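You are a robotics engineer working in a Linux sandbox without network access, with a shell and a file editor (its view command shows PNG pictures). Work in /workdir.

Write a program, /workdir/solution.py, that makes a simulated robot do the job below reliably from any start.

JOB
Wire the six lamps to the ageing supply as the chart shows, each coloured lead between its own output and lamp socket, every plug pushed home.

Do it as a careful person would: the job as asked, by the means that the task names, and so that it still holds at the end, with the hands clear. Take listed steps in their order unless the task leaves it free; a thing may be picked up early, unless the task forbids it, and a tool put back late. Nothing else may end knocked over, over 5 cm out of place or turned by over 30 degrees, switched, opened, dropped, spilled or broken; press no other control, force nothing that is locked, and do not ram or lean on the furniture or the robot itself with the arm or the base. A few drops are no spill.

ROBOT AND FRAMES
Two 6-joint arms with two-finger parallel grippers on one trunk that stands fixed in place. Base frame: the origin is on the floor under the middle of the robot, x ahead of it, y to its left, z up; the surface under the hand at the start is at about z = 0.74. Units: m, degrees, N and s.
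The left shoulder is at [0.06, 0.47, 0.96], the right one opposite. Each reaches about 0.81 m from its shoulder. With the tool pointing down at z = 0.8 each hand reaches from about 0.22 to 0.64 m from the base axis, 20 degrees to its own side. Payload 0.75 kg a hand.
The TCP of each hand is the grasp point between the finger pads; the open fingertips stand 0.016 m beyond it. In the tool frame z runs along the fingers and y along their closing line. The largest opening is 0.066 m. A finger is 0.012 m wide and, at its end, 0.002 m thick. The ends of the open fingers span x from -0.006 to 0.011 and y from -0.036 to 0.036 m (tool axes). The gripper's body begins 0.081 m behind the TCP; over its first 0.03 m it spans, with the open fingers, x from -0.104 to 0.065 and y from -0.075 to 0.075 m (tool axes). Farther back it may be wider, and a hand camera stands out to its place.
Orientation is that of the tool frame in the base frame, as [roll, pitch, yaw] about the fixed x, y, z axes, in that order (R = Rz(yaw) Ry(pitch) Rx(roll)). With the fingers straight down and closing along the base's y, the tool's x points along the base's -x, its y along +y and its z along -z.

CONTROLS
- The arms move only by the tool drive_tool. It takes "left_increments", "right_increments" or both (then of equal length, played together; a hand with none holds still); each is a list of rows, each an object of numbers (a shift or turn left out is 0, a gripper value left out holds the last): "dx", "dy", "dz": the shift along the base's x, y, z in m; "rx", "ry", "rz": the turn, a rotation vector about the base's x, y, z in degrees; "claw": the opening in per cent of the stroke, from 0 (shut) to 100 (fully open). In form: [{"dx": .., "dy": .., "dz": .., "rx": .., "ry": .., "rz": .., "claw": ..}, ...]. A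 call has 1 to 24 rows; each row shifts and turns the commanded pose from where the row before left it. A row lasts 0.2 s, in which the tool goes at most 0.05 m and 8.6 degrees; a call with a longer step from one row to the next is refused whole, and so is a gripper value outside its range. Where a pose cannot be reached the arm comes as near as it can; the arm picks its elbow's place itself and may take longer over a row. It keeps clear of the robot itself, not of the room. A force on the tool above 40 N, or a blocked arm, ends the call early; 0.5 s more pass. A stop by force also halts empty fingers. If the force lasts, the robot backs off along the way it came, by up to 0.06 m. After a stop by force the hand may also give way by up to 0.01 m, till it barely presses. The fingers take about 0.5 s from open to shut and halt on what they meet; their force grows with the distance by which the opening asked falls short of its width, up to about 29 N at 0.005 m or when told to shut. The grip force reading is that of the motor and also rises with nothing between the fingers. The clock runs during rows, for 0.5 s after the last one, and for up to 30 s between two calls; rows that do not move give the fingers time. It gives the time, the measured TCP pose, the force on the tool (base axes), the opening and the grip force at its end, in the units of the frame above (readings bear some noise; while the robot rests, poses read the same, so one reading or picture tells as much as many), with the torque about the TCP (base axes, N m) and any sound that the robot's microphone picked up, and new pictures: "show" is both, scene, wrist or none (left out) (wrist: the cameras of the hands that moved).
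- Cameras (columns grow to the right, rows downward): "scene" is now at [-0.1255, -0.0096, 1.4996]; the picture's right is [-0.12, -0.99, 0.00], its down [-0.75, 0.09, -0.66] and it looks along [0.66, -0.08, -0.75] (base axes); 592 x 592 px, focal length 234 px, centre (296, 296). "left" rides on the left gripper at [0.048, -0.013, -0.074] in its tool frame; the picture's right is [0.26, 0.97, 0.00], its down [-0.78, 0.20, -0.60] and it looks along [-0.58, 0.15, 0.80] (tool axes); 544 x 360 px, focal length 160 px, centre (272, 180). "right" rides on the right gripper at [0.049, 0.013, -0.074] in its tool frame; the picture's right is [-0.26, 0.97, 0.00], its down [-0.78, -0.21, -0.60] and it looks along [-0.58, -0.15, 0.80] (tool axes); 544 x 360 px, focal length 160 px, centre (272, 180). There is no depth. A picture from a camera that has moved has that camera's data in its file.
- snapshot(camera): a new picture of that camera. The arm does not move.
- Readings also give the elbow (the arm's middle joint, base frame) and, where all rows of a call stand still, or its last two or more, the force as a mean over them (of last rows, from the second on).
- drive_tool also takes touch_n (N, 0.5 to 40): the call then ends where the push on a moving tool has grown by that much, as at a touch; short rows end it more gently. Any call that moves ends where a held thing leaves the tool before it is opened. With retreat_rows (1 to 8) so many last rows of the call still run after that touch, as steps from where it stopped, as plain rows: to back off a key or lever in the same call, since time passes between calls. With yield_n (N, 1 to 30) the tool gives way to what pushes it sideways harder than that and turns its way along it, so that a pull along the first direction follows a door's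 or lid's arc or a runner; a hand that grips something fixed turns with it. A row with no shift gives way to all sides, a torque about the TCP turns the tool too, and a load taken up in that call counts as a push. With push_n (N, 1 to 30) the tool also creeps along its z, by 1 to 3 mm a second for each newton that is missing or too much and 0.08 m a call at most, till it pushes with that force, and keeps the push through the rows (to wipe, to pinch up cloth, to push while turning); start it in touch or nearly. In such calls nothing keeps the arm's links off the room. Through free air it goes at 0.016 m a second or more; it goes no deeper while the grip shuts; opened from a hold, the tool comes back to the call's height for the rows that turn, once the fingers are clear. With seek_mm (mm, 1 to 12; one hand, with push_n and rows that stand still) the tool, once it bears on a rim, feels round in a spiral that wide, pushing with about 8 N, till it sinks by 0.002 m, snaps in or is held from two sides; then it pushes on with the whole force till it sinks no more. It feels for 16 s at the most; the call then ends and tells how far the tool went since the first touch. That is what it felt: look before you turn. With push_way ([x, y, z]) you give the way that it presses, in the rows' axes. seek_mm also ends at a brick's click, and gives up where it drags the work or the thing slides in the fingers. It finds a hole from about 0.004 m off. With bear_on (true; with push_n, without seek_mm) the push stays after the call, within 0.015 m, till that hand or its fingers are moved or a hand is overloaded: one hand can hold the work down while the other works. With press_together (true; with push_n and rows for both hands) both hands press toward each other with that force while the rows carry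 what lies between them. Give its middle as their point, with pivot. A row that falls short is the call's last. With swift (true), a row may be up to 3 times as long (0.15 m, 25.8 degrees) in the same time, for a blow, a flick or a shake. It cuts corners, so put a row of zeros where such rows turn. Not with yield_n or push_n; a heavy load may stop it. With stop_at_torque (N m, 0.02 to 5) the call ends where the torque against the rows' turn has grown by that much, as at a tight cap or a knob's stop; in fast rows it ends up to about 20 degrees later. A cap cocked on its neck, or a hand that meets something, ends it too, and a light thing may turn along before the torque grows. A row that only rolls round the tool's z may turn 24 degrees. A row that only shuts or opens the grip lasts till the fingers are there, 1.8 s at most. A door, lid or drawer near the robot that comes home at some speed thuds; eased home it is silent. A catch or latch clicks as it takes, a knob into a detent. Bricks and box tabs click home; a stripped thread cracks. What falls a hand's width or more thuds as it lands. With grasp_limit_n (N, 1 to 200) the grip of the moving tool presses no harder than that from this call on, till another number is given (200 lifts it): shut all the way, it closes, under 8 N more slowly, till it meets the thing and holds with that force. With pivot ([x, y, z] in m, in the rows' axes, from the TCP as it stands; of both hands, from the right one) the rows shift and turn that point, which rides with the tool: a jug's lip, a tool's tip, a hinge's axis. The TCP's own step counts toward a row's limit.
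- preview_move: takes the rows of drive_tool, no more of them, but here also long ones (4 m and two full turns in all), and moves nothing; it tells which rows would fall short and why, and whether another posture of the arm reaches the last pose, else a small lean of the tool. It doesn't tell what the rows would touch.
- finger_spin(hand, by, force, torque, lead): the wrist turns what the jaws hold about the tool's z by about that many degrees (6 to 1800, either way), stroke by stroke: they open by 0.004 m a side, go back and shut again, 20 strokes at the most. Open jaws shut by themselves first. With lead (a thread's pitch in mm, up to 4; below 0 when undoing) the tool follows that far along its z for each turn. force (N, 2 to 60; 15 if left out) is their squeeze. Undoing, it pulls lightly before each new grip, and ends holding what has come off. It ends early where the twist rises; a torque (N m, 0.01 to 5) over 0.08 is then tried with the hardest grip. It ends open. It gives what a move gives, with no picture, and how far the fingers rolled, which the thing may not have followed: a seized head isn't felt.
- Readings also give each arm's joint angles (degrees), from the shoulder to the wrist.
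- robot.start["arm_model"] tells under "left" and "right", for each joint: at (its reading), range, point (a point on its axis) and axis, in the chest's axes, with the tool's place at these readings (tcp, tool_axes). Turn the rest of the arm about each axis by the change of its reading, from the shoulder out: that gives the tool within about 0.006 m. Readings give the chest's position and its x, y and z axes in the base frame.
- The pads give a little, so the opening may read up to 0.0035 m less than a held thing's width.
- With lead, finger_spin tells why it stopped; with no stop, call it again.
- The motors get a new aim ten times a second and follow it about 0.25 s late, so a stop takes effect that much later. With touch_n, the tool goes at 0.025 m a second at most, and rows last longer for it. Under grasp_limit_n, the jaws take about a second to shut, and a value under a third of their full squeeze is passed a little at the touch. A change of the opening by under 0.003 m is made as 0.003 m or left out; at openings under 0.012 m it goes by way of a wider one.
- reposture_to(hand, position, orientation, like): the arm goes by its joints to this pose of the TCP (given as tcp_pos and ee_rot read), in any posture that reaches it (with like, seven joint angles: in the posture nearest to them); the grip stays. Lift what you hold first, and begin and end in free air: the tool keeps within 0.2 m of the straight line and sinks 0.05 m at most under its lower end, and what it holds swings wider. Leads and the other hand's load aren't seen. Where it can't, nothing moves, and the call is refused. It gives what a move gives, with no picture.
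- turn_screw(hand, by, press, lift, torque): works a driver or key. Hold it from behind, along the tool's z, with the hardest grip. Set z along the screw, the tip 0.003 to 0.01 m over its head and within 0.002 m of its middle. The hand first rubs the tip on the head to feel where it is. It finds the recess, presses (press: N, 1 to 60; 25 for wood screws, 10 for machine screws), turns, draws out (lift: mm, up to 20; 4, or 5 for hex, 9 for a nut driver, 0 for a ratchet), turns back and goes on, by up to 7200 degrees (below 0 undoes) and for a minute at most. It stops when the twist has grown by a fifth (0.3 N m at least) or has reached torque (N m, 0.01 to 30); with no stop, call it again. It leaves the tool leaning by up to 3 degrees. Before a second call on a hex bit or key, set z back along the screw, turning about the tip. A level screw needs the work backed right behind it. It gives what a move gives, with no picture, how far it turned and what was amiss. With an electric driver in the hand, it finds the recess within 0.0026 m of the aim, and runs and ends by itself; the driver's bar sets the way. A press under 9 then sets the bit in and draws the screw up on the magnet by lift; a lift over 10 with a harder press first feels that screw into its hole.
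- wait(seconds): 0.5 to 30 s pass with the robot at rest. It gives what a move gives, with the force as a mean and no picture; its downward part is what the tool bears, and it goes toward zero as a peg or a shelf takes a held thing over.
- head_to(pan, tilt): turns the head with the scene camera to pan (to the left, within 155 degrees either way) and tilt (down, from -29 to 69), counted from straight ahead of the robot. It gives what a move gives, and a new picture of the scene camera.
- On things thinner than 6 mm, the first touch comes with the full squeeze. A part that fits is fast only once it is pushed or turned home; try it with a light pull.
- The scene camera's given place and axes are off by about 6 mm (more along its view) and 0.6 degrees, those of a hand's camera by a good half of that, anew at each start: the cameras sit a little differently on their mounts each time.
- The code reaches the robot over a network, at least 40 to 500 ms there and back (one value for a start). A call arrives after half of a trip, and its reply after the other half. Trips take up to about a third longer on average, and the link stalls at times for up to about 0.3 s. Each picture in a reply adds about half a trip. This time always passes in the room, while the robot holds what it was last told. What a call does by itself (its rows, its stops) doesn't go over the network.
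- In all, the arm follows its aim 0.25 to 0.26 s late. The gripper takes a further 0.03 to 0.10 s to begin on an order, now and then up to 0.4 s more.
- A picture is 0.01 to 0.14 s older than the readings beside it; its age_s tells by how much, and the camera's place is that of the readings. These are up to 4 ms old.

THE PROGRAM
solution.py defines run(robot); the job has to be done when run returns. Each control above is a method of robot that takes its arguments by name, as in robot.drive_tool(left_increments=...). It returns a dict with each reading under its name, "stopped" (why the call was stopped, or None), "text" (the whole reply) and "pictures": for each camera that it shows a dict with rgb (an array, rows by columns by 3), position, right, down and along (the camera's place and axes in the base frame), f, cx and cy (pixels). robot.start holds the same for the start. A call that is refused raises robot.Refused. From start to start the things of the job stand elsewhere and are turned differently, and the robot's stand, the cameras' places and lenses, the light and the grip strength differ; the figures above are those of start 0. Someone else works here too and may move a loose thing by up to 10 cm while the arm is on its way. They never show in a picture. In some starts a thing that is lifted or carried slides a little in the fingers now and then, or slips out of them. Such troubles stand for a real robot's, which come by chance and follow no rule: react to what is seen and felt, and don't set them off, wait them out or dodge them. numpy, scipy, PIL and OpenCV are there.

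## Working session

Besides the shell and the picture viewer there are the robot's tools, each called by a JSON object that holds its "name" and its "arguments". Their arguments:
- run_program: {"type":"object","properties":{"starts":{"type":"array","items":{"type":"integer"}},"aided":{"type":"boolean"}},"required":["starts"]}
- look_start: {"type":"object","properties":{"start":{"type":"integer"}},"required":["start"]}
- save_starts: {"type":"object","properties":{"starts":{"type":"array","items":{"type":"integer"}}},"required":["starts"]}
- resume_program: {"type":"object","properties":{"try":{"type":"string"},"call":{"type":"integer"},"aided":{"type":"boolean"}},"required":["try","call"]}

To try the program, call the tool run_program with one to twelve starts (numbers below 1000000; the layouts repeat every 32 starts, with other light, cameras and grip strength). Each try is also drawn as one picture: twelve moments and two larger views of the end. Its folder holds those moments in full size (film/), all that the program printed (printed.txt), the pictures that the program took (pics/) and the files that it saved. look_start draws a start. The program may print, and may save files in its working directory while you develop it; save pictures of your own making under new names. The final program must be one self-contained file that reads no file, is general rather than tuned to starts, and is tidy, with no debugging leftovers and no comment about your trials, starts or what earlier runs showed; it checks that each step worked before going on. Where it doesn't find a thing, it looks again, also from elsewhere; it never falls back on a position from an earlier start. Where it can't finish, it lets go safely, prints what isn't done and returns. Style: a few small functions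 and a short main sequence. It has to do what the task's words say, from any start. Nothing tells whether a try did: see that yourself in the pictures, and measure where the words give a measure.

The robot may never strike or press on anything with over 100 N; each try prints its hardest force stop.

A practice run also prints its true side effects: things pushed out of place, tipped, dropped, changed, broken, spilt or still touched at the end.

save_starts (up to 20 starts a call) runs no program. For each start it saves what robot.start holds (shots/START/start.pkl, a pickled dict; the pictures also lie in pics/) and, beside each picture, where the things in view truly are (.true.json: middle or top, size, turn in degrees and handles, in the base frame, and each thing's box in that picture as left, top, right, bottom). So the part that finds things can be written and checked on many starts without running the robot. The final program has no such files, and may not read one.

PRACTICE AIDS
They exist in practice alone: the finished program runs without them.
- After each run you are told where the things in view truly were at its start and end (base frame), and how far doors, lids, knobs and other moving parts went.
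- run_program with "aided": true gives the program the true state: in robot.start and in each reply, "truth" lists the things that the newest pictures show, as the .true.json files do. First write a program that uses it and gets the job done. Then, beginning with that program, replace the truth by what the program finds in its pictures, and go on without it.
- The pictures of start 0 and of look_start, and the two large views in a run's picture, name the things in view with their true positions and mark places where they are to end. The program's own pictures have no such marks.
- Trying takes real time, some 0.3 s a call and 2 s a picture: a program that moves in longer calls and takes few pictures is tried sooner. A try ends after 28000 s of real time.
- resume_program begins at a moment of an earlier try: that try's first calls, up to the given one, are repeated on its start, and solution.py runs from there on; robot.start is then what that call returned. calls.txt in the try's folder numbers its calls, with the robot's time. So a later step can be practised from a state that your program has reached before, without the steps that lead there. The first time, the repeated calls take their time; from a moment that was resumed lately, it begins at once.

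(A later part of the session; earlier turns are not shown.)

```bash
cd /workdir; wc -l src/*.py; cat src/10_geom.py src/20_view.py src/25_plug.py
```

```text
   87 src/10_geom.py
  192 src/20_view.py
  120 src/25_plug.py
  309 src/30_arm.py
   86 src/40_cell.py
  141 src/50_see.py
   77 src/60_grip.py
  164 src/70_handle.py
  104 src/80_tug.py
   77 src/90_job.py
 1357 total
"""Wire six lamps to the ageing supply.

All places are in the station's frame: the origin lies on the bench under the middle of the
supply's front, x points into the supply, y to the left and z up. Lengths are in metres.
"""
import contextlib
import functools
import itertools

import cv2
import numpy as np
from scipy.ndimage import gaussian_filter1d
from scipy.spatial.transform import Rotation

MM = 0.001
BENCH_Z = 0.74
OPENING = 24 * MM
CABLE_Z = 2.5 * MM
SOCKET_Z = 40 * MM
SOCKET_Y = dict(zip("123456ABCDEF", MM * np.array(
    [125, 75, 25, -25, -75, -125, 414.4, 320.2, 226.1, -226.1, -320.2, -414.4])))


class Trouble(Exception):
    """A step did not work; the caller may look again and retry."""


# ---------------------------------------------------------------- geometry

def rotation(vector):
    return cv2.Rodrigues(np.array(vector, float))[0]


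def rotvec(matrix):
    return Rotation.from_matrix(matrix).as_rotvec()


def frame(place=(0, 0, 0), turn=np.eye(3)):
    pose = np.eye(4)
    pose[:3, :3], pose[:3, 3] = turn, place
    return pose


def turned(axis, degrees):
    return frame(turn=rotation(np.eye(3)["xyz".index(axis)] * np.radians(degrees)))


def apply(pose, points):
    return np.asarray(points) @ pose[:3, :3].T + pose[:3, 3]


def nudged(pose, step):
    """The pose shifted by step[:3] and turned about its own origin by step[3:]."""
    return frame(pose[:3, 3] + step[:3], rotation(step[3:]) @ pose[:3, :3])


def gap(pose, goal):
    """The step that nudges pose onto goal."""
    return np.r_[goal[:3, 3] - pose[:3, 3], rotvec(goal[:3, :3] @ pose[:3, :3].T)]


def shifted(pose, x=0.0, y=0.0, z=0.0):
    return frame((x, y, z)) @ pose


def slopes(function, size):
    """Numerical derivative at zero, with the argument's index last."""
    base = function(np.zeros(size))
    return np.stack([(function(step) - base) / 1e-5 for step in 1e-5 * np.eye(size)], -1)


def spread(shift, turn, about=np.eye(4)):
    """Covariance of a pose from its deviations in mm and degrees along the axes of about."""
    carry = np.kron(np.eye(2), about[:3, :3])
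    carry[:3, 3:] = np.cross(about[:3, 3], about[:3, :3].T).T
    return carry @ np.diag(np.r_[np.ones(3) * shift * MM, np.radians(np.ones(3) * turn)] ** 2) @ carry.T


def unit(vectors):
    return vectors / (np.linalg.norm(vectors, axis=-1, keepdims=True) + 1e-12)


def tool_pose(place, heading=0.0, tilt=0.0, lean=0.0):
    """Fingers down, tilted towards the heading and leant about it."""
    return (frame(place) @ turned("z", heading) @ turned("x", lean) @ turned("y", -tilt)
            @ frame(turn=np.diag([-1.0, 1.0, -1.0])))


# ---------------------------------------------------------------- pictures

class View:
    """A picture and the pose of its camera."""

    def __init__(self, picture, pose=None):
        self.rgb = picture["rgb"].astype(np.float32)
        self.focal = picture["f"]
        self.centre = np.array([picture["cx"], picture["cy"]])
        axes = np.array([picture["right"], picture["down"], picture["along"]]).T
        self.stated = frame(picture["position"], Rotation.from_matrix(axes).as_matrix())
        self.pose = self.stated if pose is None else pose
        self.hidden = np.zeros(self.rgb.shape[:2], np.float32)

    def project(self, points, pose=None):
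        pose = self.pose if pose is None else pose
        local = (points - pose[:3, 3]) @ pose[:3, :3]
        return self.centre + self.focal * local[..., :2] / np.maximum(local[..., 2:], 0.005)

    def clear(self, pixels):
        """Which pixels lie in the picture and beside the fingers."""
        return sample(self.hidden, pixels[None], outside=1)[0] < 0.01


def sample(image, pixels, outside=0, how=cv2.INTER_LINEAR):
    maps = np.clip(pixels - 0.5, -100, 2000).astype(np.float32)
    return cv2.remap(image, maps[..., 0], maps[..., 1], how, borderValue=(outside,) * 3)


def edge_normals(view, points, outward):
    """Pixels of edge points and the edges' normals there; outward is (tangent, side)."""
    pixels = view.project(points)
    tangent = unit(view.project(points + 1e-4 * outward[0]) - pixels)
    normal = tangent[:, ::-1] * [-1, 1]
    side = view.project(points + 1e-4 * outward[1]) - pixels
    return pixels, normal * np.sign((normal * side).sum(1))[:, None]


def find_edges(image, pixels, normals, reach, kind="rise"):
    """Search along the normals for a "rise" in brightness, for any "change", or for a dark "line".

    Returns the pixels found and the strength there, 0 where there is no peak."""
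    steps = np.arange(-reach - 3, reach + 3.01, 0.25)
    path = pixels[:, None] + normals[:, None] * steps[:, None]
    beside = normals[:, None, ::-1] * [-0.8, 0.8]
    profile = sum(sample(image, path + k * beside, how=cv2.INTER_CUBIC) for k in (-1, 0, 1)) / 3
    if kind == "line":
        response = 24 * gaussian_filter1d(profile, 3.5, axis=1, order=2)
    else:
        response = 4 * gaussian_filter1d(profile, 2.5, axis=1, order=1)
    if kind == "change":
        response = np.abs(response)
    left, mid, right = response[:, 11:-13], response[:, 12:-12], response[:, 13:-11]
    steps = steps[12:-12]
    peaks = np.where((mid > left) & (mid >= right), mid, 0)
    best = (peaks * np.exp(-0.5 * (steps / reach) ** 2)).argmax(1)
    at = np.arange(len(pixels)), best
    bend = np.minimum(left[at] - 2 * mid[at] + right[at], -1e-6)
    offset = steps[best] + 0.125 * np.clip((left[at] - right[at]) / bend, -1, 1)
    return pixels + normals * offset[:, None], peaks[at]


def robust_step(misses, slope, offset, covariance, scale, noise=0.5):
    """Least squares on pixel misses with outliers damped and a prior centred on -offset."""
    prior = np.linalg.inv(covariance)
    step = np.zeros(len(prior))
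    for _ in range(8):
        weight = 1 / (1 + ((misses + slope @ step) / scale) ** 2) ** 2 / noise ** 2
        information = slope.T @ (slope * weight[:, None]) + prior
        step = -np.linalg.solve(information, slope.T @ (weight * misses) + prior @ offset)
    return step, np.linalg.inv(information)


# ---------------------------------------------------------------- the station's front

def front_edges():
    """Edge points on the front: place, way towards the brighter side, and whether on a ring."""
    rows = []

    def line(a, b, bright, count, x=0.0):
        for t in (np.arange(count) + 0.5) / count:
            rows.append((x, *(np.array(a) * (1 - t) + np.array(b) * t), 0, *bright, 0))

    def label(y0, y1, z0, z1, inward, count):
        line((y0 + 3, z0), (y1 - 3, z0), (0, inward), count, -0.4)
        line((y0 + 3, z1), (y1 - 3, z1), (0, -inward), count, -0.4)
        line((y0, z0 + 3), (y0, z1 - 3), (inward, 0), 4, -0.4)
        line((y1, z0 + 3), (y1, z1 - 3), (-inward, 0), 4, -0.4)

    for name, y in SOCKET_Y.items():
        for angle in np.arange(20) * np.pi / 10:
            c, s = np.cos(angle), np.sin(angle)
            rows.append((0, y / MM + 9.3 * c, SOCKET_Z / MM + 9.3 * s, 0, c, s, 1))
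        if name.isalpha():
            label(y / MM - 13.35, y / MM + 13.35, 55.75, 82.45, 1, 4)
    label(-29.5, 139.6, 84.85, 97.5, -1, 24)
    label(-129.45, -80.6, 84.5, 97.7, -1, 6)
    line((-158, 3), (158, 3), (0, 1), 40)
    for side in (1, -1):
        line((185 * side, 1.9), (456 * side, 1.9), (0, -1), 32)
        line((461.2 * side, 10), (461.2 * side, 82), (side, 0), 8)
    rows = np.array(rows)
    return rows[:, :3] * MM, rows[:, 3:6], rows[:, 6] > 0


FRONT_POINTS, FRONT_SIDES, FRONT_RINGS = front_edges()


def fit_front(view, covariance, centre, reaches, use=True):
    """Refine view.pose on the front's edges. Returns its covariance, and for each
    edge point whether it should show and whether it was found."""
    tangents = np.cross(FRONT_SIDES, [1, 0, 0])
    for reach in reaches:
        pixels, normals = edge_normals(view, FRONT_POINTS, (tangents, FRONT_SIDES))
        steps, rises = find_edges(view.rgb[..., 0].copy(), pixels, normals, reach)
        lines, depths = find_edges(view.rgb[..., 2].copy(), pixels, normals, reach, "line")
        found = np.where(FRONT_RINGS[:, None], lines, steps)
        shows = use & view.clear(pixels + 2 * normals) & view.clear(pixels - 2 * normals)
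        seen = shows & (np.where(FRONT_RINGS, depths, rises) > 5)

        def misses(step):
            return ((view.project(FRONT_POINTS, nudged(view.pose, step)) - found) * normals).sum(1)

        step, left = robust_step(misses(np.zeros(6))[seen], slopes(misses, 6)[seen],
                                 gap(centre, view.pose), covariance, reach / 3, noise=1.0)
        view.pose = nudged(view.pose, step)
    return left, shows, seen & (np.abs(misses(np.zeros(6))) < 0.7)


def find_rings(view):
    """Pixels of the socket rings, and whether each lies on a blue rack."""
    y, z = np.meshgrid(np.arange(-0.54, 0.54, MM), np.arange(-0.03, 0.11, MM))
    pixels = view.project(np.stack([0 * y, y, z], -1))
    front = sample(view.rgb, pixels, how=cv2.INTER_CUBIC)
    r = np.hypot(*np.mgrid[-13:14, -13:14]).astype(np.float32)
    score = np.max([cv2.matchTemplate(
        front[..., 2], -np.maximum(np.exp(-(r - size) ** 2 / 4), 1.3 * np.exp(-r ** 2 / 11.5)),
        cv2.TM_CCOEFF_NORMED) for size in (8.3, 9.3, 10.4)], 0)
    peaks = tuple(np.argwhere((score > 0.55) & (score == cv2.dilate(score, np.ones((21, 21))))).T + 13)
    colour = cv2.blur(front, (21, 21))[peaks]
    return pixels[peaks], colour[:, 2] > 1.35 * colour[:, 0]


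def match_rings(view, covariance):
    """Set view.pose roughly by the pairing of rings with sockets that explains most of them."""
    rings, blue = find_rings(view)
    sockets = np.array([(0, y, SOCKET_Z) for y in SOCKET_Y.values()])
    pixels = view.project(sockets)
    slope = slopes(lambda step: view.project(sockets, nudged(view.pose, step)), 6)
    prior = np.linalg.inv(covariance)
    pairs = [(i, k) for i in range(len(rings)) for k in range(12)
             if blue[i] == (k > 5) and np.linalg.norm(rings[i] - pixels[k]) < 80]
    best = (0, np.zeros(6))
    for chosen in itertools.combinations(pairs, 2):
        if chosen[0][0] == chosen[1][0] or chosen[0][1] == chosen[1][1]:
            continue
        for within in (12, 6, 4):
            a = np.vstack([slope[k] for _, k in chosen])
            b = np.concatenate([rings[i] - pixels[k] for i, k in chosen])
            step = np.linalg.solve(a.T @ a + prior, a.T @ b)
            moved = pixels + slope @ step
            chosen = [(i, k) for i, k in pairs if np.linalg.norm(rings[i] - moved[k]) < within] or chosen
        best = max(best, (len(chosen) - 0.1 * step @ prior @ step, step), key=lambda b: b[0])
    view.pose = nudged(view.pose, best[1])


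def locate_station(view):
    """The station's pose in the base frame, or None; sets the scene view's pose in its frame."""
    red, _, blue = np.moveaxis(cv2.GaussianBlur(view.rgb, (0, 0), 0.8), -1, 0)
    blueness = np.clip((blue - red) / (blue + red + 10) * 5 - 0.5, 0, 1)
    rack = np.linspace(0.19, 0.45, 12)
    probes = [(0, side * y, z, weight) for side in (1, -1) for y, z, weight in
              [(y, 0.01, 1) for y in rack] + [(y, -0.012, -1) for y in rack] +
              [(y, z, w) for y, w in ((0.155, -1), (0.19, 1), (0.45, 1), (0.475, -1)) for z in (0.02, 0.04, 0.06)]]
    probes = np.array(probes)
    x, y = (a.ravel() for a in np.meshgrid(np.arange(0.4, 0.72, 0.005), np.arange(-0.25, 0.25, 0.005)))
    places = np.c_[x, y, 0 * x + BENCH_Z]
    options = []
    for yaw in np.arange(-12, 12.1, 1.0):
        points = places[:, None] + apply(turned("z", yaw), probes[:, :3])
        score = sample(blueness, view.project(points, view.stated)) @ probes[:, 3]
        options.append((score.max() - 0.05 * abs(yaw), tuple(places[score.argmax()]), yaw))
    score, place, yaw = max(options)
    if score < 15:
        return None
    station = frame(place) @ turned("z", yaw)
    view.pose = np.linalg.inv(station) @ view.stated
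    fit_front(view, spread((15, 15, 5), (0.6, 0.6, 1.5)), view.pose,
              (2, 2, 1.5, 1.5, 1), ~FRONT_RINGS)
    return station


# ---------------------------------------------------------------- plugs

HUES = {"red": 0, "orange": 23.5, "yellow": 48, "green": 136, "blue": -147, "white": None}
PIN = 10 * MM
LYING_Z = 6.5 * MM
PLUG_PARTS = [  # body and cone; the pin starts at the origin and runs along x
    MM * np.array([(x, u * a, v * b) for x, half, cut in ((0, 4.65, 1.2), (-1.75, 6.4, 2), (-25.4, 6.4, 2), (-27.2, 4.65, 1.2))
                   for u in (1, -1) for v in (1, -1) for a, b in ((half, half - cut), (half - cut, half))]),
    MM * np.array([(x, r * np.cos(a), r * np.sin(a)) for x, r in ((-27.2, 4.9), (-37.1, 3))
                   for a in (np.arange(8) + 0.5) * np.pi / 4])]
PLUG_PROBES = np.array(  # along the plug, across the line of sight (mm), weight
    [(x, y, 1 / 9) for x in (-5, -13, -21) for y in (-3.5, 0, 3.5)] + [(x, 0, 0.1) for x in (-32, -41, -48)] +
    [(x, y, -1 / 10) for x in (-5, -13, -21) for y in (-12, 12)] + [(-43, y, -0.15) for y in (-8, 8)] +
    [(x, y, -0.15) for x, y in ((11, -4), (11, 4), (16, 0), (21, 0))])


@functools.lru_cache(maxsize=32)
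def colourness(view, colour, strict=False):
    """How strongly each pixel has a lead's colour: about 1 on a plug and 0 on the bench."""
    x, y = np.meshgrid(np.arange(-0.26, 0, 0.005), np.arange(-0.55, 0.55, 0.005))
    bench = sample(view.rgb, view.project(np.stack([x, y, 0 * x], -1))).reshape(-1, 3)
    bench = bench[bench.min(1) > 60]
    rgb = view.rgb / (np.median(bench, 0) if len(bench) > 20 else 130)
    red, green, blue = np.moveaxis(rgb, -1, 0)
    chroma = red - (green + blue) / 2 + 0.866j * (green - blue)
    if HUES[colour] is None:
        amount = (rgb.mean(-1) - 1.05) / 0.6 - np.abs(chroma)
    else:
        chroma = chroma * np.exp(-1j * np.radians(HUES[colour])) / (0.7 if colour == "green" else 1)
        width = np.radians(13 if 0 <= HUES[colour] < 60 else 30)
        amount = chroma.real * (np.exp(-(np.angle(chroma) / width) ** 4) if strict else 1)
    return (np.clip(amount, 0, 1) if strict else amount).astype(np.float32)


def lying(x, y, heading):
    return frame((x, y, LYING_Z)) @ turned("z", heading)


def heading_of(plug):
    return np.degrees(np.arctan2(plug[1, 0], plug[0, 0]))


def pitch_of(plug):
    return -np.degrees(np.arcsin(plug[2, 0]))


def middle_of(plug):
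    return apply(plug, (-13 * MM, 0, 0))


def search_plugs(view, colour, count=4):
    """Likely poses of plugs that lie on the bench, each with a score, the best first."""
    amount = colourness(view, colour, strict=True) * (1 - view.hidden)
    x, y = np.meshgrid(np.arange(-0.31, -0.004, 2 * MM), np.arange(-0.62, 0.62, 2 * MM))
    places = np.stack([x, y, 0 * x + LYING_Z], -1)
    thick = cv2.blur(sample(amount, view.project(places)), (5, 5))
    places = places[thick > max(0.3, np.sort(thick.ravel())[-3000])]
    if not len(places):
        return []
    scores, headings = [], np.arange(-180, 180, 7.5)
    for heading in headings:
        axis = turned("z", heading)[:3, 0]
        across = unit(np.cross(places - view.pose[:3, 3], axis))
        probes = places[:, None] + MM * ((PLUG_PROBES[:, :1] + 13) * axis + PLUG_PROBES[:, 1:2] * across[:, None])
        scores.append(sample(amount, view.project(probes)) @ PLUG_PROBES[:, 2])
    best, headings = np.max(scores, 0), headings[np.argmax(scores, 0)]
    found = []
    while len(found) < count and best.max() > 0.3:
        k = best.argmax()
        plug = lying(*places[k, :2], headings[k]) @ frame((13 * MM, 0, 0))
        found.append((best[k], plug))
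        along, beside, _ = apply(np.linalg.inv(plug), places).T
        best[(np.abs(along + 20 * MM) < 30 * MM) & (np.abs(beside) < 11 * MM)] = 0
    return found


def plug_outline(view, plug):
    """Points on a plug's outline, in its own frame, and the inward normals in the picture."""
    corners = [view.project(apply(plug, part)).astype(np.float32) for part in PLUG_PARTS]
    hulls = [cv2.convexHull(pixels, returnPoints=False)[:, 0] for pixels in corners]
    points, normals = [np.zeros((0, 3))], [np.zeros((0, 2))]
    for k, (part, pixels, hull) in enumerate(zip(PLUG_PARTS, corners, hulls)):
        other = corners[1 - k][hulls[1 - k]]
        for a, b in zip(hull, np.roll(hull, -1)):
            edge = pixels[b] - pixels[a]
            normal = unit(edge[::-1] * [1, -1])
            count = min(round(np.linalg.norm(edge) / 1.5), 40)
            for t in (np.arange(count) + 0.5) / max(count, 1):
                if cv2.pointPolygonTest(other, (pixels[a] + t * edge).tolist(), True) < -1.5:
                    points.append([part[a] + t * (part[b] - part[a])])
                    normals.append([normal * np.sign(normal @ (pixels.mean(0) - pixels[a]))])
    return np.vstack(points), np.vstack(normals)


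def fit_plug(view, colour, plug, covariance, reaches=(4, 3, 2, 1.5)):
    """Refine a plug's pose on its outline; the covariance is in the plug's own axes.

    Returns the pose and the share of the visible outline that was found."""
    amount, start = 100 * colourness(view, colour), plug
    kind = "change" if colour == "white" and plug[2, 3] > 0.02 else "rise"
    glow = 0.5 if colour == "white" else 0.25  # pixels by which blur widens a bright thing
    for reach in reaches:
        points, normals = plug_outline(view, plug)
        pixels = view.project(apply(plug, points))
        shows = view.clear(pixels - 2 * normals) & view.clear(pixels) if len(points) else np.zeros(0, bool)
        if shows.sum() < 15:
            return plug, 0.0
        found, rises = find_edges(amount, pixels, normals, reach, kind)
        seen = shows & (rises > 8)

        def misses(step):
            return ((view.project(apply(plug @ nudged(np.eye(4), step), points)) - found) * normals).sum(1) - glow

        step, _ = robust_step(misses(np.zeros(6))[seen], slopes(misses, 6)[seen],
                              gap(np.eye(4), np.linalg.inv(start) @ plug), covariance, reach / 2.5)
        plug = plug @ nudged(np.eye(4), step)
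    share = (seen & (np.abs(misses(np.zeros(6))) < 0.8)).sum() / shows.sum()
    note("fit", dict(colour=colour, pose=view.pose, plug=plug, start=start, share=share, ))  #DEV
    return plug, share
```

```bash
cd /workdir; cat src/30_arm.py src/40_cell.py
```

```text
# ---------------------------------------------------------------- fingers

FINGER_EDGES = MM * np.array([[(6.8, 0.2, 17.2), (-1.7, 0.0, 16.9)], [(-1.7, 0.0, 16.9), (-13.1, 3.3, -14.1)],
                              [(7.8, 2.1, 17.5), (14.0, 16.0, -13.7)]])
FINGER_HULLS = [MM * np.array(hull) for hull in (
    [(6.8, 0, 17.2), (-1.7, 0, 17), (7.8, 2.1, 17.5), (-28, 6.8, -34.5), (-29, 8, -58), (14, 5, -14),
     (12.5, 16, -14), (20, 6.5, -44), (15, 30, -37.5)],
    [(12.5, 6.5, -19), (15.5, 5, -24), (22, 6, -36.5), (11, 18, -18), (14, 20, -24), (21, 24, -36), (25, 31, -44)],
    [(24, 10, -42), (24, 28.5, -50), (19, 22.5, -83.5), (24.5, 20.5, -70.5), (-14.5, 7, -70), (-21, 8, -56.5)])]


def on_finger(points, side, opening):
    return points * [1, side, 1] + [0, side * opening / 2, 0]


def finger_mask(view, mount, opening, sides=(1, -1)):
    mask = np.zeros(view.rgb.shape[:2], np.uint8)
    for side, hull in itertools.product(sides, FINGER_HULLS):
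        pixels = view.project(on_finger(hull, side, opening), mount) - 0.5
        cv2.fillConvexPoly(mask, cv2.convexHull(np.round(pixels * 8).astype(np.int32)), 1, shift=3)
    return mask.astype(np.float32)


def fit_mount(view, opening):
    """Shift view.pose, the camera's pose on the tool, till the fingertips lie where they show."""
    rows = []
    for side, (edge, count) in itertools.product((1, -1), zip(FINGER_EDGES, (4, 10, 10))):
        a, b = on_finger(edge, side, opening)
        for t in np.linspace(0.25, 0.75 if count < 10 else 1, count):
            point = a + t * (b - a)
            rows.append((point, unit(b - a), unit(point - on_finger(np.array([4, 2, 0]) * MM, side, opening))))
    points, *outward = np.moveaxis(np.array(rows), 1, 0)
    grey = view.rgb.max(-1)
    soft = np.minimum(cv2.GaussianBlur(grey, (0, 0), 1), 110)
    pixels, normals = edge_normals(view, points, outward)
    span = np.arange(-14, 14.1) * MM
    shifts = np.stack(np.meshgrid(span, span, span[::2]), -1).reshape(-1, 3) @ view.pose[:3, :3].T
    moved = view.project(points - shifts[:, None])
    contrast = sample(soft, moved + 1.5 * normals) - sample(soft, moved - 1.5 * normals)
    view.pose = shifted(view.pose, *shifts[contrast.sum(1).argmax()])
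    for reach in (3, 2, 1.5):
        pixels, normals = edge_normals(view, points, outward)
        found, rises = find_edges(grey, pixels, normals, reach)

        def misses(step):
            return ((view.project(points - step) - found) * normals).sum(1)[rises > 8]

        step, _ = robust_step(misses(np.zeros(3)), slopes(misses, 3), np.zeros(3), np.eye(3) * 1e-4, reach / 3)
        view.pose = shifted(view.pose, *step)
    return (np.abs(misses(step * 0)) < 0.8).sum() > 0.7 * len(points)


# ---------------------------------------------------------------- room to move

def skeleton(sections):
    """Points along the edges of a solid given by its sections (z, x0, x1, y0, y1) in mm."""
    corners = np.array([[(x0, y0, z), (x1, y0, z), (x1, y1, z), (x0, y1, z)] for z, x0, x1, y0, y1 in sections])
    t = np.linspace(0, 1, 6)[:, None, None, None]
    along = corners[:-1] * t + corners[1:] * (1 - t)
    around = corners * t + np.roll(corners, 1, 1) * (1 - t)
    return MM * np.vstack([along.reshape(-1, 3), around.reshape(-1, 3)])


FINGER = skeleton([(17.3, -2, 7.8, 0, 2), (-14, -15, 14, 3, 16), (-44, -29, 25, 6, 31), (-81, -21, 25, 7, 25)])
HAND = np.vstack([skeleton([(z, *spans) for z in heights]) for heights, spans in (
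    ((-81, -111), (-30, 30, -75, 75)), ((-81, -125), (-104, -30, -22, 22)),
    ((-70, -105), (35, 65, -30, 30)), ((-111, -230), (-35, 35, -45, 45)))])
FIXTURES = MM * np.array(  # supply, racks, lamps and what stands behind them
    [[(0, -165, 0), (200, 165, 107)], [(0, -461, 0), (200, 461, 90)], [(9, 180, 0), (200, 461, 136)],
     [(9, -461, 0), (200, -180, 136)], [(110, -900, 0), (400, 900, 400)]])
DECK_EDGE = (0.18, 0.826)  # x and z of the robot's own deck, in the base frame


def fingers_at(opening):
    return np.vstack([on_finger(FINGER, side, opening) for side in (1, -1)])


def clearance(tool, opening, plugged=()):
    """The gripper's distance from the fixtures and the plugged plugs, and its body's from the bench."""
    plugs = [[(-0.045, SOCKET_Y[name] - 0.007, 0.032), (0, SOCKET_Y[name] + 0.007, 0.047)] for name in plugged]
    boxes = np.concatenate([FIXTURES, np.reshape(plugs, (-1, 2, 3))])
    points = apply(tool, np.vstack([HAND, fingers_at(opening)]))
    outside = np.maximum(np.maximum(boxes[:, :1] - points, points - boxes[:, 1:]), 0)
    return min(np.linalg.norm(outside, axis=-1).min(), points[:len(HAND), 2].min() - 0.012)


# ---------------------------------------------------------------- arms

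JOINTS = [0, 1, 3, 4, 5, 6]
ROW_KEYS = ("dx", "dy", "dz", "rx", "ry", "rz")
FULL_OPENING = 66 * MM
STIFFNESS = np.array([60, 290, 250, 35, 110, 30])  # N m per radian
FRICTION = np.radians([0.11, 0.62, 0.34, 0.26, 0.28, 0.25])  # by how much a joint trails its aim


def rows_for(step, stride=0.045):
    step = np.r_[step[:3], np.degrees(step[3:])]
    count = int(max(np.linalg.norm(step[:3]) / stride, np.linalg.norm(step[3:]) / 8)) + 1
    return [dict(zip(ROW_KEYS, (step / count).tolist()))] * count


class Arm:
    """One arm: its kinematics, a running calibration against the station, and its moves.

    The calibration is a Kalman filter over the joints' zero errors (6), the base's pose (6),
    the camera's turn on its mount (3) and a local rest error (6) that fades as the hand travels.
    """
    REST_ERROR = spread(0.7, 0.15)

    def __init__(self, robot, name, reply):
        self.robot, self.name = robot, name
        self.side = 1 if name == "left" else -1
        model, chest = robot.start["arm_model"][name], np.array(robot.start["chest position"])
        self.zero = np.radians(np.array(model["at"])[JOINTS])
        self.limits = np.radians(np.array(model["range"])[JOINTS]).T
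        self.pivots = np.array(model["point"])[JOINTS] + chest
        self.axes = unit(np.array(model["axis"])[JOINTS])
        self.tcp = frame(model["tcp"] + chest, Rotation.from_matrix(np.array(model["tool_axes"]).T).as_matrix())
        self.base = frame((0, 0, -BENCH_Z))
        self.errors = np.zeros(21)
        self.doubt = np.diag(np.r_[np.radians([1, 1, 1, 2.5, 2.5, 2.5]) ** 2, np.diag(spread(
            (15, 15, 3), (0.2, 0.2, 0.7))), np.radians([0.35] * 3) ** 2, np.diag(self.REST_ERROR)])
        self.lag, self.heard = np.zeros(6), ""
        self.read(reply)
        self.mount = np.linalg.inv(self.chain(self.q)[0]) @ View(robot.start["pictures"][name]).stated
        self.fixed_at = self.pose

    def chain(self, q):
        """The tool's pose in the base frame at these joint angles, and its Jacobian."""
        pose, pivots, axes = np.eye(4), [], []
        for pivot, axis, angle in zip(self.pivots, self.axes, q - self.zero):
            pivots.append(apply(pose, pivot))
            axes.append(pose[:3, :3] @ axis)
            turn = rotation(axis * angle)
            pose = pose @ frame(pivot - turn @ pivot, turn)
        pose = pose @ self.tcp
        return pose, np.c_[np.cross(axes, pose[:3, 3] - np.array(pivots)), axes].T

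    def solve(self, goal, q):
        """Joint angles near q that put the chain at goal, and by how much they miss."""
        for _ in range(40):
            pose, jacobian = self.chain(q)
            miss = gap(pose, goal)
            if np.abs(miss).max() < 1e-5:
                break
            step = np.linalg.solve(jacobian.T @ jacobian + 1e-5 * np.eye(6), jacobian.T @ miss)
            q = np.clip(q + step * min(1, 0.4 / np.abs(step).max()), *self.limits)
        return q, np.abs(miss).max()

    def true_pose(self, q, errors=None):
        errors = self.errors if errors is None else errors
        return nudged(nudged(self.base, errors[6:12]) @ self.chain(q + errors[:6])[0], errors[15:])

    def joints_for(self, goal, near):
        base = nudged(self.base, self.errors[6:12])
        q, miss = self.solve(np.linalg.inv(base) @ nudged(goal, -self.errors[15:]), near + self.errors[:6])
        return q - self.errors[:6], miss

    def reach(self, goal):
        """Joint angles that put the tool at goal with some range to spare, or None."""
        local = np.linalg.inv(nudged(self.base, self.errors[6:12])) @ goal
        wrist = apply(local, (0, 0, -0.2)) - self.pivots[1]
        if not 0.2 < np.linalg.norm(wrist) < 0.585:
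            return None
        waist = -self.side * np.arctan2(wrist[1], wrist[0])
        roll = np.angle(np.exp(1j * (waist + self.side * np.arctan2(-local[0, 1], local[1, 1]))))
        q, miss = self.joints_for(goal, np.array([waist, 0.1, 1.5, 0, 1.4, roll]))
        spare = min((q - self.limits[0]).min(), (self.limits[1] - q).min())
        if miss > 1e-4 or spare < 0.1 or q[4] < 0.3 or abs(q[3]) > 1.6:
            return None
        hand = np.vstack([apply(pose, np.vstack([HAND, fingers_at(OPENING)])) for pose in (local, self.chain(q)[0])])
        return q if (hand[:, ::2] > DECK_EDGE).any(1).all() else None

    @property
    def pose(self):
        return self.true_pose(self.q)

    @property
    def shoulder(self):
        return apply(self.base, self.pivots[1])

    def camera(self, errors=None):
        errors = self.errors if errors is None else errors
        return self.true_pose(self.q, errors) @ self.mount @ frame(turn=rotation(errors[12:15]))

    def read(self, reply):
        self.heard += reply.get("heard") or ""
        turn = Rotation.from_euler("xyz", reply[self.name + "_ee_rot"], degrees=True).as_matrix()
        q = np.radians(np.array(reply[self.name + "_joint angles"])[JOINTS])
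        pose, jacobian = self.chain(q)
        weights = np.array([1e4] * 3 + [1e3] * 3)
        a = jacobian * weights[:, None]
        miss = gap(pose, frame(reply[self.name + "_tcp_pos"], turn)) * weights
        self.q = q + np.linalg.solve(a.T @ a + 1e6 * np.eye(6), a.T @ miss)
        self.opening = reply[self.name + "_grip_width"]
        self.force = np.array(reply[self.name + "_contact_force"])

    def drive(self, rows):
        reply = self.robot.drive_tool(**{self.name + "_increments": rows})
        self.read(reply)
        if reply["stopped"]:
            self.lag = np.zeros(6)
            raise Trouble(reply["stopped"])

    def path(self, start, goal, stride=0.03):
        """Joint angles from start to goal; the hand goes straight and turns as the joints would."""
        a, b = self.true_pose(start)[:3, 3], self.true_pose(goal)[:3, 3]
        count = int(max(np.linalg.norm(b - a) / stride, np.degrees(np.abs(goal - start).max()) / 7)) + 1
        qs = []
        for t in np.arange(1, count) / count:
            q = start + t * (goal - start)
            straight, miss = self.joints_for(frame(a + t * (b - a), self.true_pose(q)[:3, :3]), q)
            qs.append(straight if miss < 1e-3 else q)
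        return qs + [goal]

    def follow(self, qs):
        """Drive through joint angles, leading each joint by the lag that its friction causes."""
        start, lag, rows = self.q, self.lag, []
        aim = self.chain(start + lag)[0]
        for before, q in zip(qs, qs[1:]):
            lag = np.where(np.abs(q - before) > 1e-4, np.sign(q - before) * FRICTION, lag)
            step = gap(aim, self.chain(q + lag)[0])
            aim = nudged(aim, step)
            rows += rows_for(step)
        for k in range(0, len(rows), 24):
            self.drive(rows[k:k + 24])
        note("follow", (self.name, start, self.lag, qs[-1], lag, self.q, len(rows)))  #DEV
        stuck = (np.abs(self.q - start) < np.radians(0.06)) & (np.abs(qs[-1] - start) < np.radians(1.5))
        self.lag = np.clip(np.where(stuck, lag + qs[-1] - self.q, lag), -FRICTION, FRICTION)

    def move(self, *goals, stride=0.03):
        """Go straight through nearby poses."""
        qs = [self.q]
        for goal in goals:
            qs += self.path(qs[-1], self.joints_for(goal, qs[-1])[0], stride)
        self.follow(qs)

    def travel(self, goal, plugged=()):
        """Go to a pose, giving the fixtures as wide a berth as it takes."""
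        end = self.reach(goal)
        if end is None:
            raise Trouble(f"the {self.name} arm does not reach there")
        need = min(0.012, 0.7 * min(clearance(pose, self.opening, plugged) for pose in (self.pose, goal)))
        for back in (0, 0.03, 0.06, 0.1, 0.14):
            stops = [self.joints_for(shifted(self.true_pose(q), -back, 0, 0.6 * back), q)[0] for q in (self.q, end)]
            qs = [self.q]
            for stop in (stops if back else []) + [end]:
                qs += self.path(qs[-1], stop)
            if min(clearance(self.true_pose(q), self.opening, plugged) for q in qs) >= need:
                return self.follow(qs)
        raise Trouble(f"there is no free way for the {self.name} arm")

    def steer(self, lag, stride=0.015):
        """Set by how much the joints' aim lies ahead of where they stand."""
        aim = self.q + lag
        self.drive(rows_for(gap(self.chain(self.q + self.lag)[0], self.chain(aim)[0]), stride))
        self.lag = aim - self.q

    def nudge(self, step, force=0.0, point=np.zeros(3)):
        """Shift the aim by a small step, and on till the soft joints push a tool point along x with more force."""
        lever = np.cross(self.pose[:3, :3] @ point, [1, 0, 0])
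        load = np.kron(np.eye(2), self.base[:3, :3].T) @ np.r_[1, 0, 0, lever] * force
        change = self.joints_for(shifted(self.pose, *step), self.q)[0] - self.q
        self.steer(self.lag + change + self.chain(self.q)[1].T @ load / STIFFNESS, 0.005 if force else 0.015)

    def slacken(self):
        """Stop pressing, but do not pull."""
        self.steer(np.clip(self.lag, -0.7 * FRICTION, 0.7 * FRICTION))

    def creep(self, goal, axis, count, point=np.zeros(3)):
        """Bring a tool point to goal in even steps along an axis, halving the sideways error at each."""
        for left in range(count, 0, -1):
            self.nudge((goal - apply(self.pose, point)) * np.where(np.arange(3) == axis, 1 / left, 0.55))
            say('creep', (apply(self.pose, point) - goal) * 1000)  #DEV
        return goal - apply(self.pose, point)

    def grip(self, opening):
        self.drive([{"claw": 100 * opening / FULL_OPENING}, {}])

    def look(self):
        view = View(self.robot.snapshot(camera=self.name)["pictures"][self.name], self.camera())
        view.hidden = finger_mask(view, np.linalg.inv(self.pose) @ view.pose, self.opening)
        return view

    def calibrate(self, view):
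        """Correct the calibration by the station's front in this picture; tells if it was seen."""
        travel = gap(self.fixed_at, self.pose)
        keep = np.exp(-np.linalg.norm(travel[:3]) / 0.15 - np.linalg.norm(travel[3:]) / 0.7)
        fade = np.r_[np.ones(15), np.full(6, keep)]
        self.errors, self.doubt = self.errors * fade, self.doubt * np.outer(fade, fade)
        self.doubt[15:, 15:] += (1 - keep ** 2) * self.REST_ERROR + spread(0.1, 0.02)
        self.fixed_at = self.pose
        view.pose = expected = self.camera()
        slope = slopes(lambda step: gap(expected, self.camera(self.errors + step)), 21)
        doubt = slope @ self.doubt @ slope.T
        lost = np.trace(doubt[:3, :3]) > (7 * MM) ** 2
        if lost:
            match_rings(view, doubt)
        left, shows, found = fit_front(view, doubt, expected, (5, 4, 3, 2, 1.5) if lost else (4, 3, 2, 1.5))
        good = found.sum() >= max(150 if lost else 25, 0.45 * shows.sum())
        note("calibrate", self, view, expected, shows, found, good)  #DEV
        if good:
            gain = self.doubt @ slope.T @ np.linalg.inv(doubt)
            self.errors = self.errors + gain @ gap(expected, view.pose)
            self.doubt = self.doubt - gain @ (doubt - left) @ gain.T
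        view.pose = self.camera()
        return good


# ---------------------------------------------------------------- the work cell

class Cell:
    """The robot, its calibrated arms and what has been plugged so far."""

    def __init__(self, robot):
        self.robot, self.plugged = robot, {}
        self.goes, self.failures = dict.fromkeys(HUES, 0), dict.fromkeys(HUES, 0)
        self.arms = [Arm(robot, name, robot.start) for name in ("left", "right")]
        self.scene = None

    def anchor(self, colour):
        """The socket that holds an end of this lead, or None."""
        return next((socket for socket in self.plugged if self.plugged[socket] == colour), None)

    def nearest(self, y):
        """The arms, the one whose shoulder is nearer to this y first."""
        return sorted(self.arms, key=lambda arm: abs(arm.shoulder[1] - y))

    def park(self, *arms):
        for arm in arms or self.arms:
            home = arm.base @ tool_pose((0.36, arm.side * 0.5, BENCH_Z + 0.26))
            if np.linalg.norm(gap(arm.pose, home)[:3]) > 0.04:
                arm.travel(home, self.plugged)

    def go(self, arm, goal):
        self.park(*[other for other in self.arms if other is not arm])
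        arm.travel(goal, self.plugged)

    def fits(self, arm, tool, opening=OPENING, margin=4 * MM, but=None):
        plugged = [name for name in self.plugged if name != but]
        return clearance(tool, opening, plugged) > margin and arm.reach(tool) is not None

    def near(self, arm, place, heading=0.0, tilt=25.0):
        """A tool pose to look from, drawn towards the arm's shoulder till it is within reach."""
        for draw, less, lean in itertools.product(np.arange(0, 0.5, 0.03), (0, 10, 20), (0, -15)):
            way = unit((arm.shoulder - place) * [0.3, 1, 0])
            tool = tool_pose(place + draw * way, heading, tilt - less, arm.side * lean)
            if self.fits(arm, tool, FULL_OPENING, 0.012):
                return tool
        raise Trouble(f"the {arm.name} arm cannot look there")

    def survey(self):
        self.park()
        return View(self.robot.snapshot(camera="scene")["pictures"]["scene"], self.scene)

    def look(self, arm):
        """A hand camera's picture that also serves to correct the arm's calibration."""
        view = arm.look()
        arm.calibrate(view)
        return view


def find_station(cell):
    for arm in cell.arms:
        arm.move(tool_pose((0.36, arm.side * 0.5, 0.26)))
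    for pan, tilt in ((0, 50), (0, 42), (12, 50), (-12, 50)):
        view = View(cell.robot.head_to(pan=pan, tilt=tilt)["pictures"]["scene"])
        station = locate_station(view)
        if station is not None:
            cell.scene = view.pose
            say("station", station[:3, 3] * 1000); note("station", station)  #DEV
            for arm in cell.arms:
                arm.base = np.linalg.inv(station)
                arm.fixed_at = arm.pose
            return
    raise Trouble("the supply and the lamp racks were not found")


def calibrate_arm(cell, arm):
    """Show the hand camera its own fingers and the station's front from several sides."""
    mounted, fixes = False, 0
    for x, y, z, heading, tilt in 2 * [(-0.12, 0.15, 0.18, -10, 45), (-0.09, 0.03, 0.13, -20, 40),
                                       (-0.09, 0.32, 0.15, -20, 30), (-0.07, 0.2, 0.11, 15, 30)]:
        cell.go(arm, cell.near(arm, (x, arm.side * y, z), arm.side * heading, tilt))
        if not mounted:
            view = arm.look()
            view.pose = arm.mount
            mounted = fit_mount(view, arm.opening)
            arm.mount = view.pose if mounted else arm.mount
            say("mount", mounted)  #DEV
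        fixes += mounted and arm.calibrate(arm.look())
        if fixes == 4:
            return
    raise Trouble(f"the {arm.name} hand camera could not be calibrated")
```

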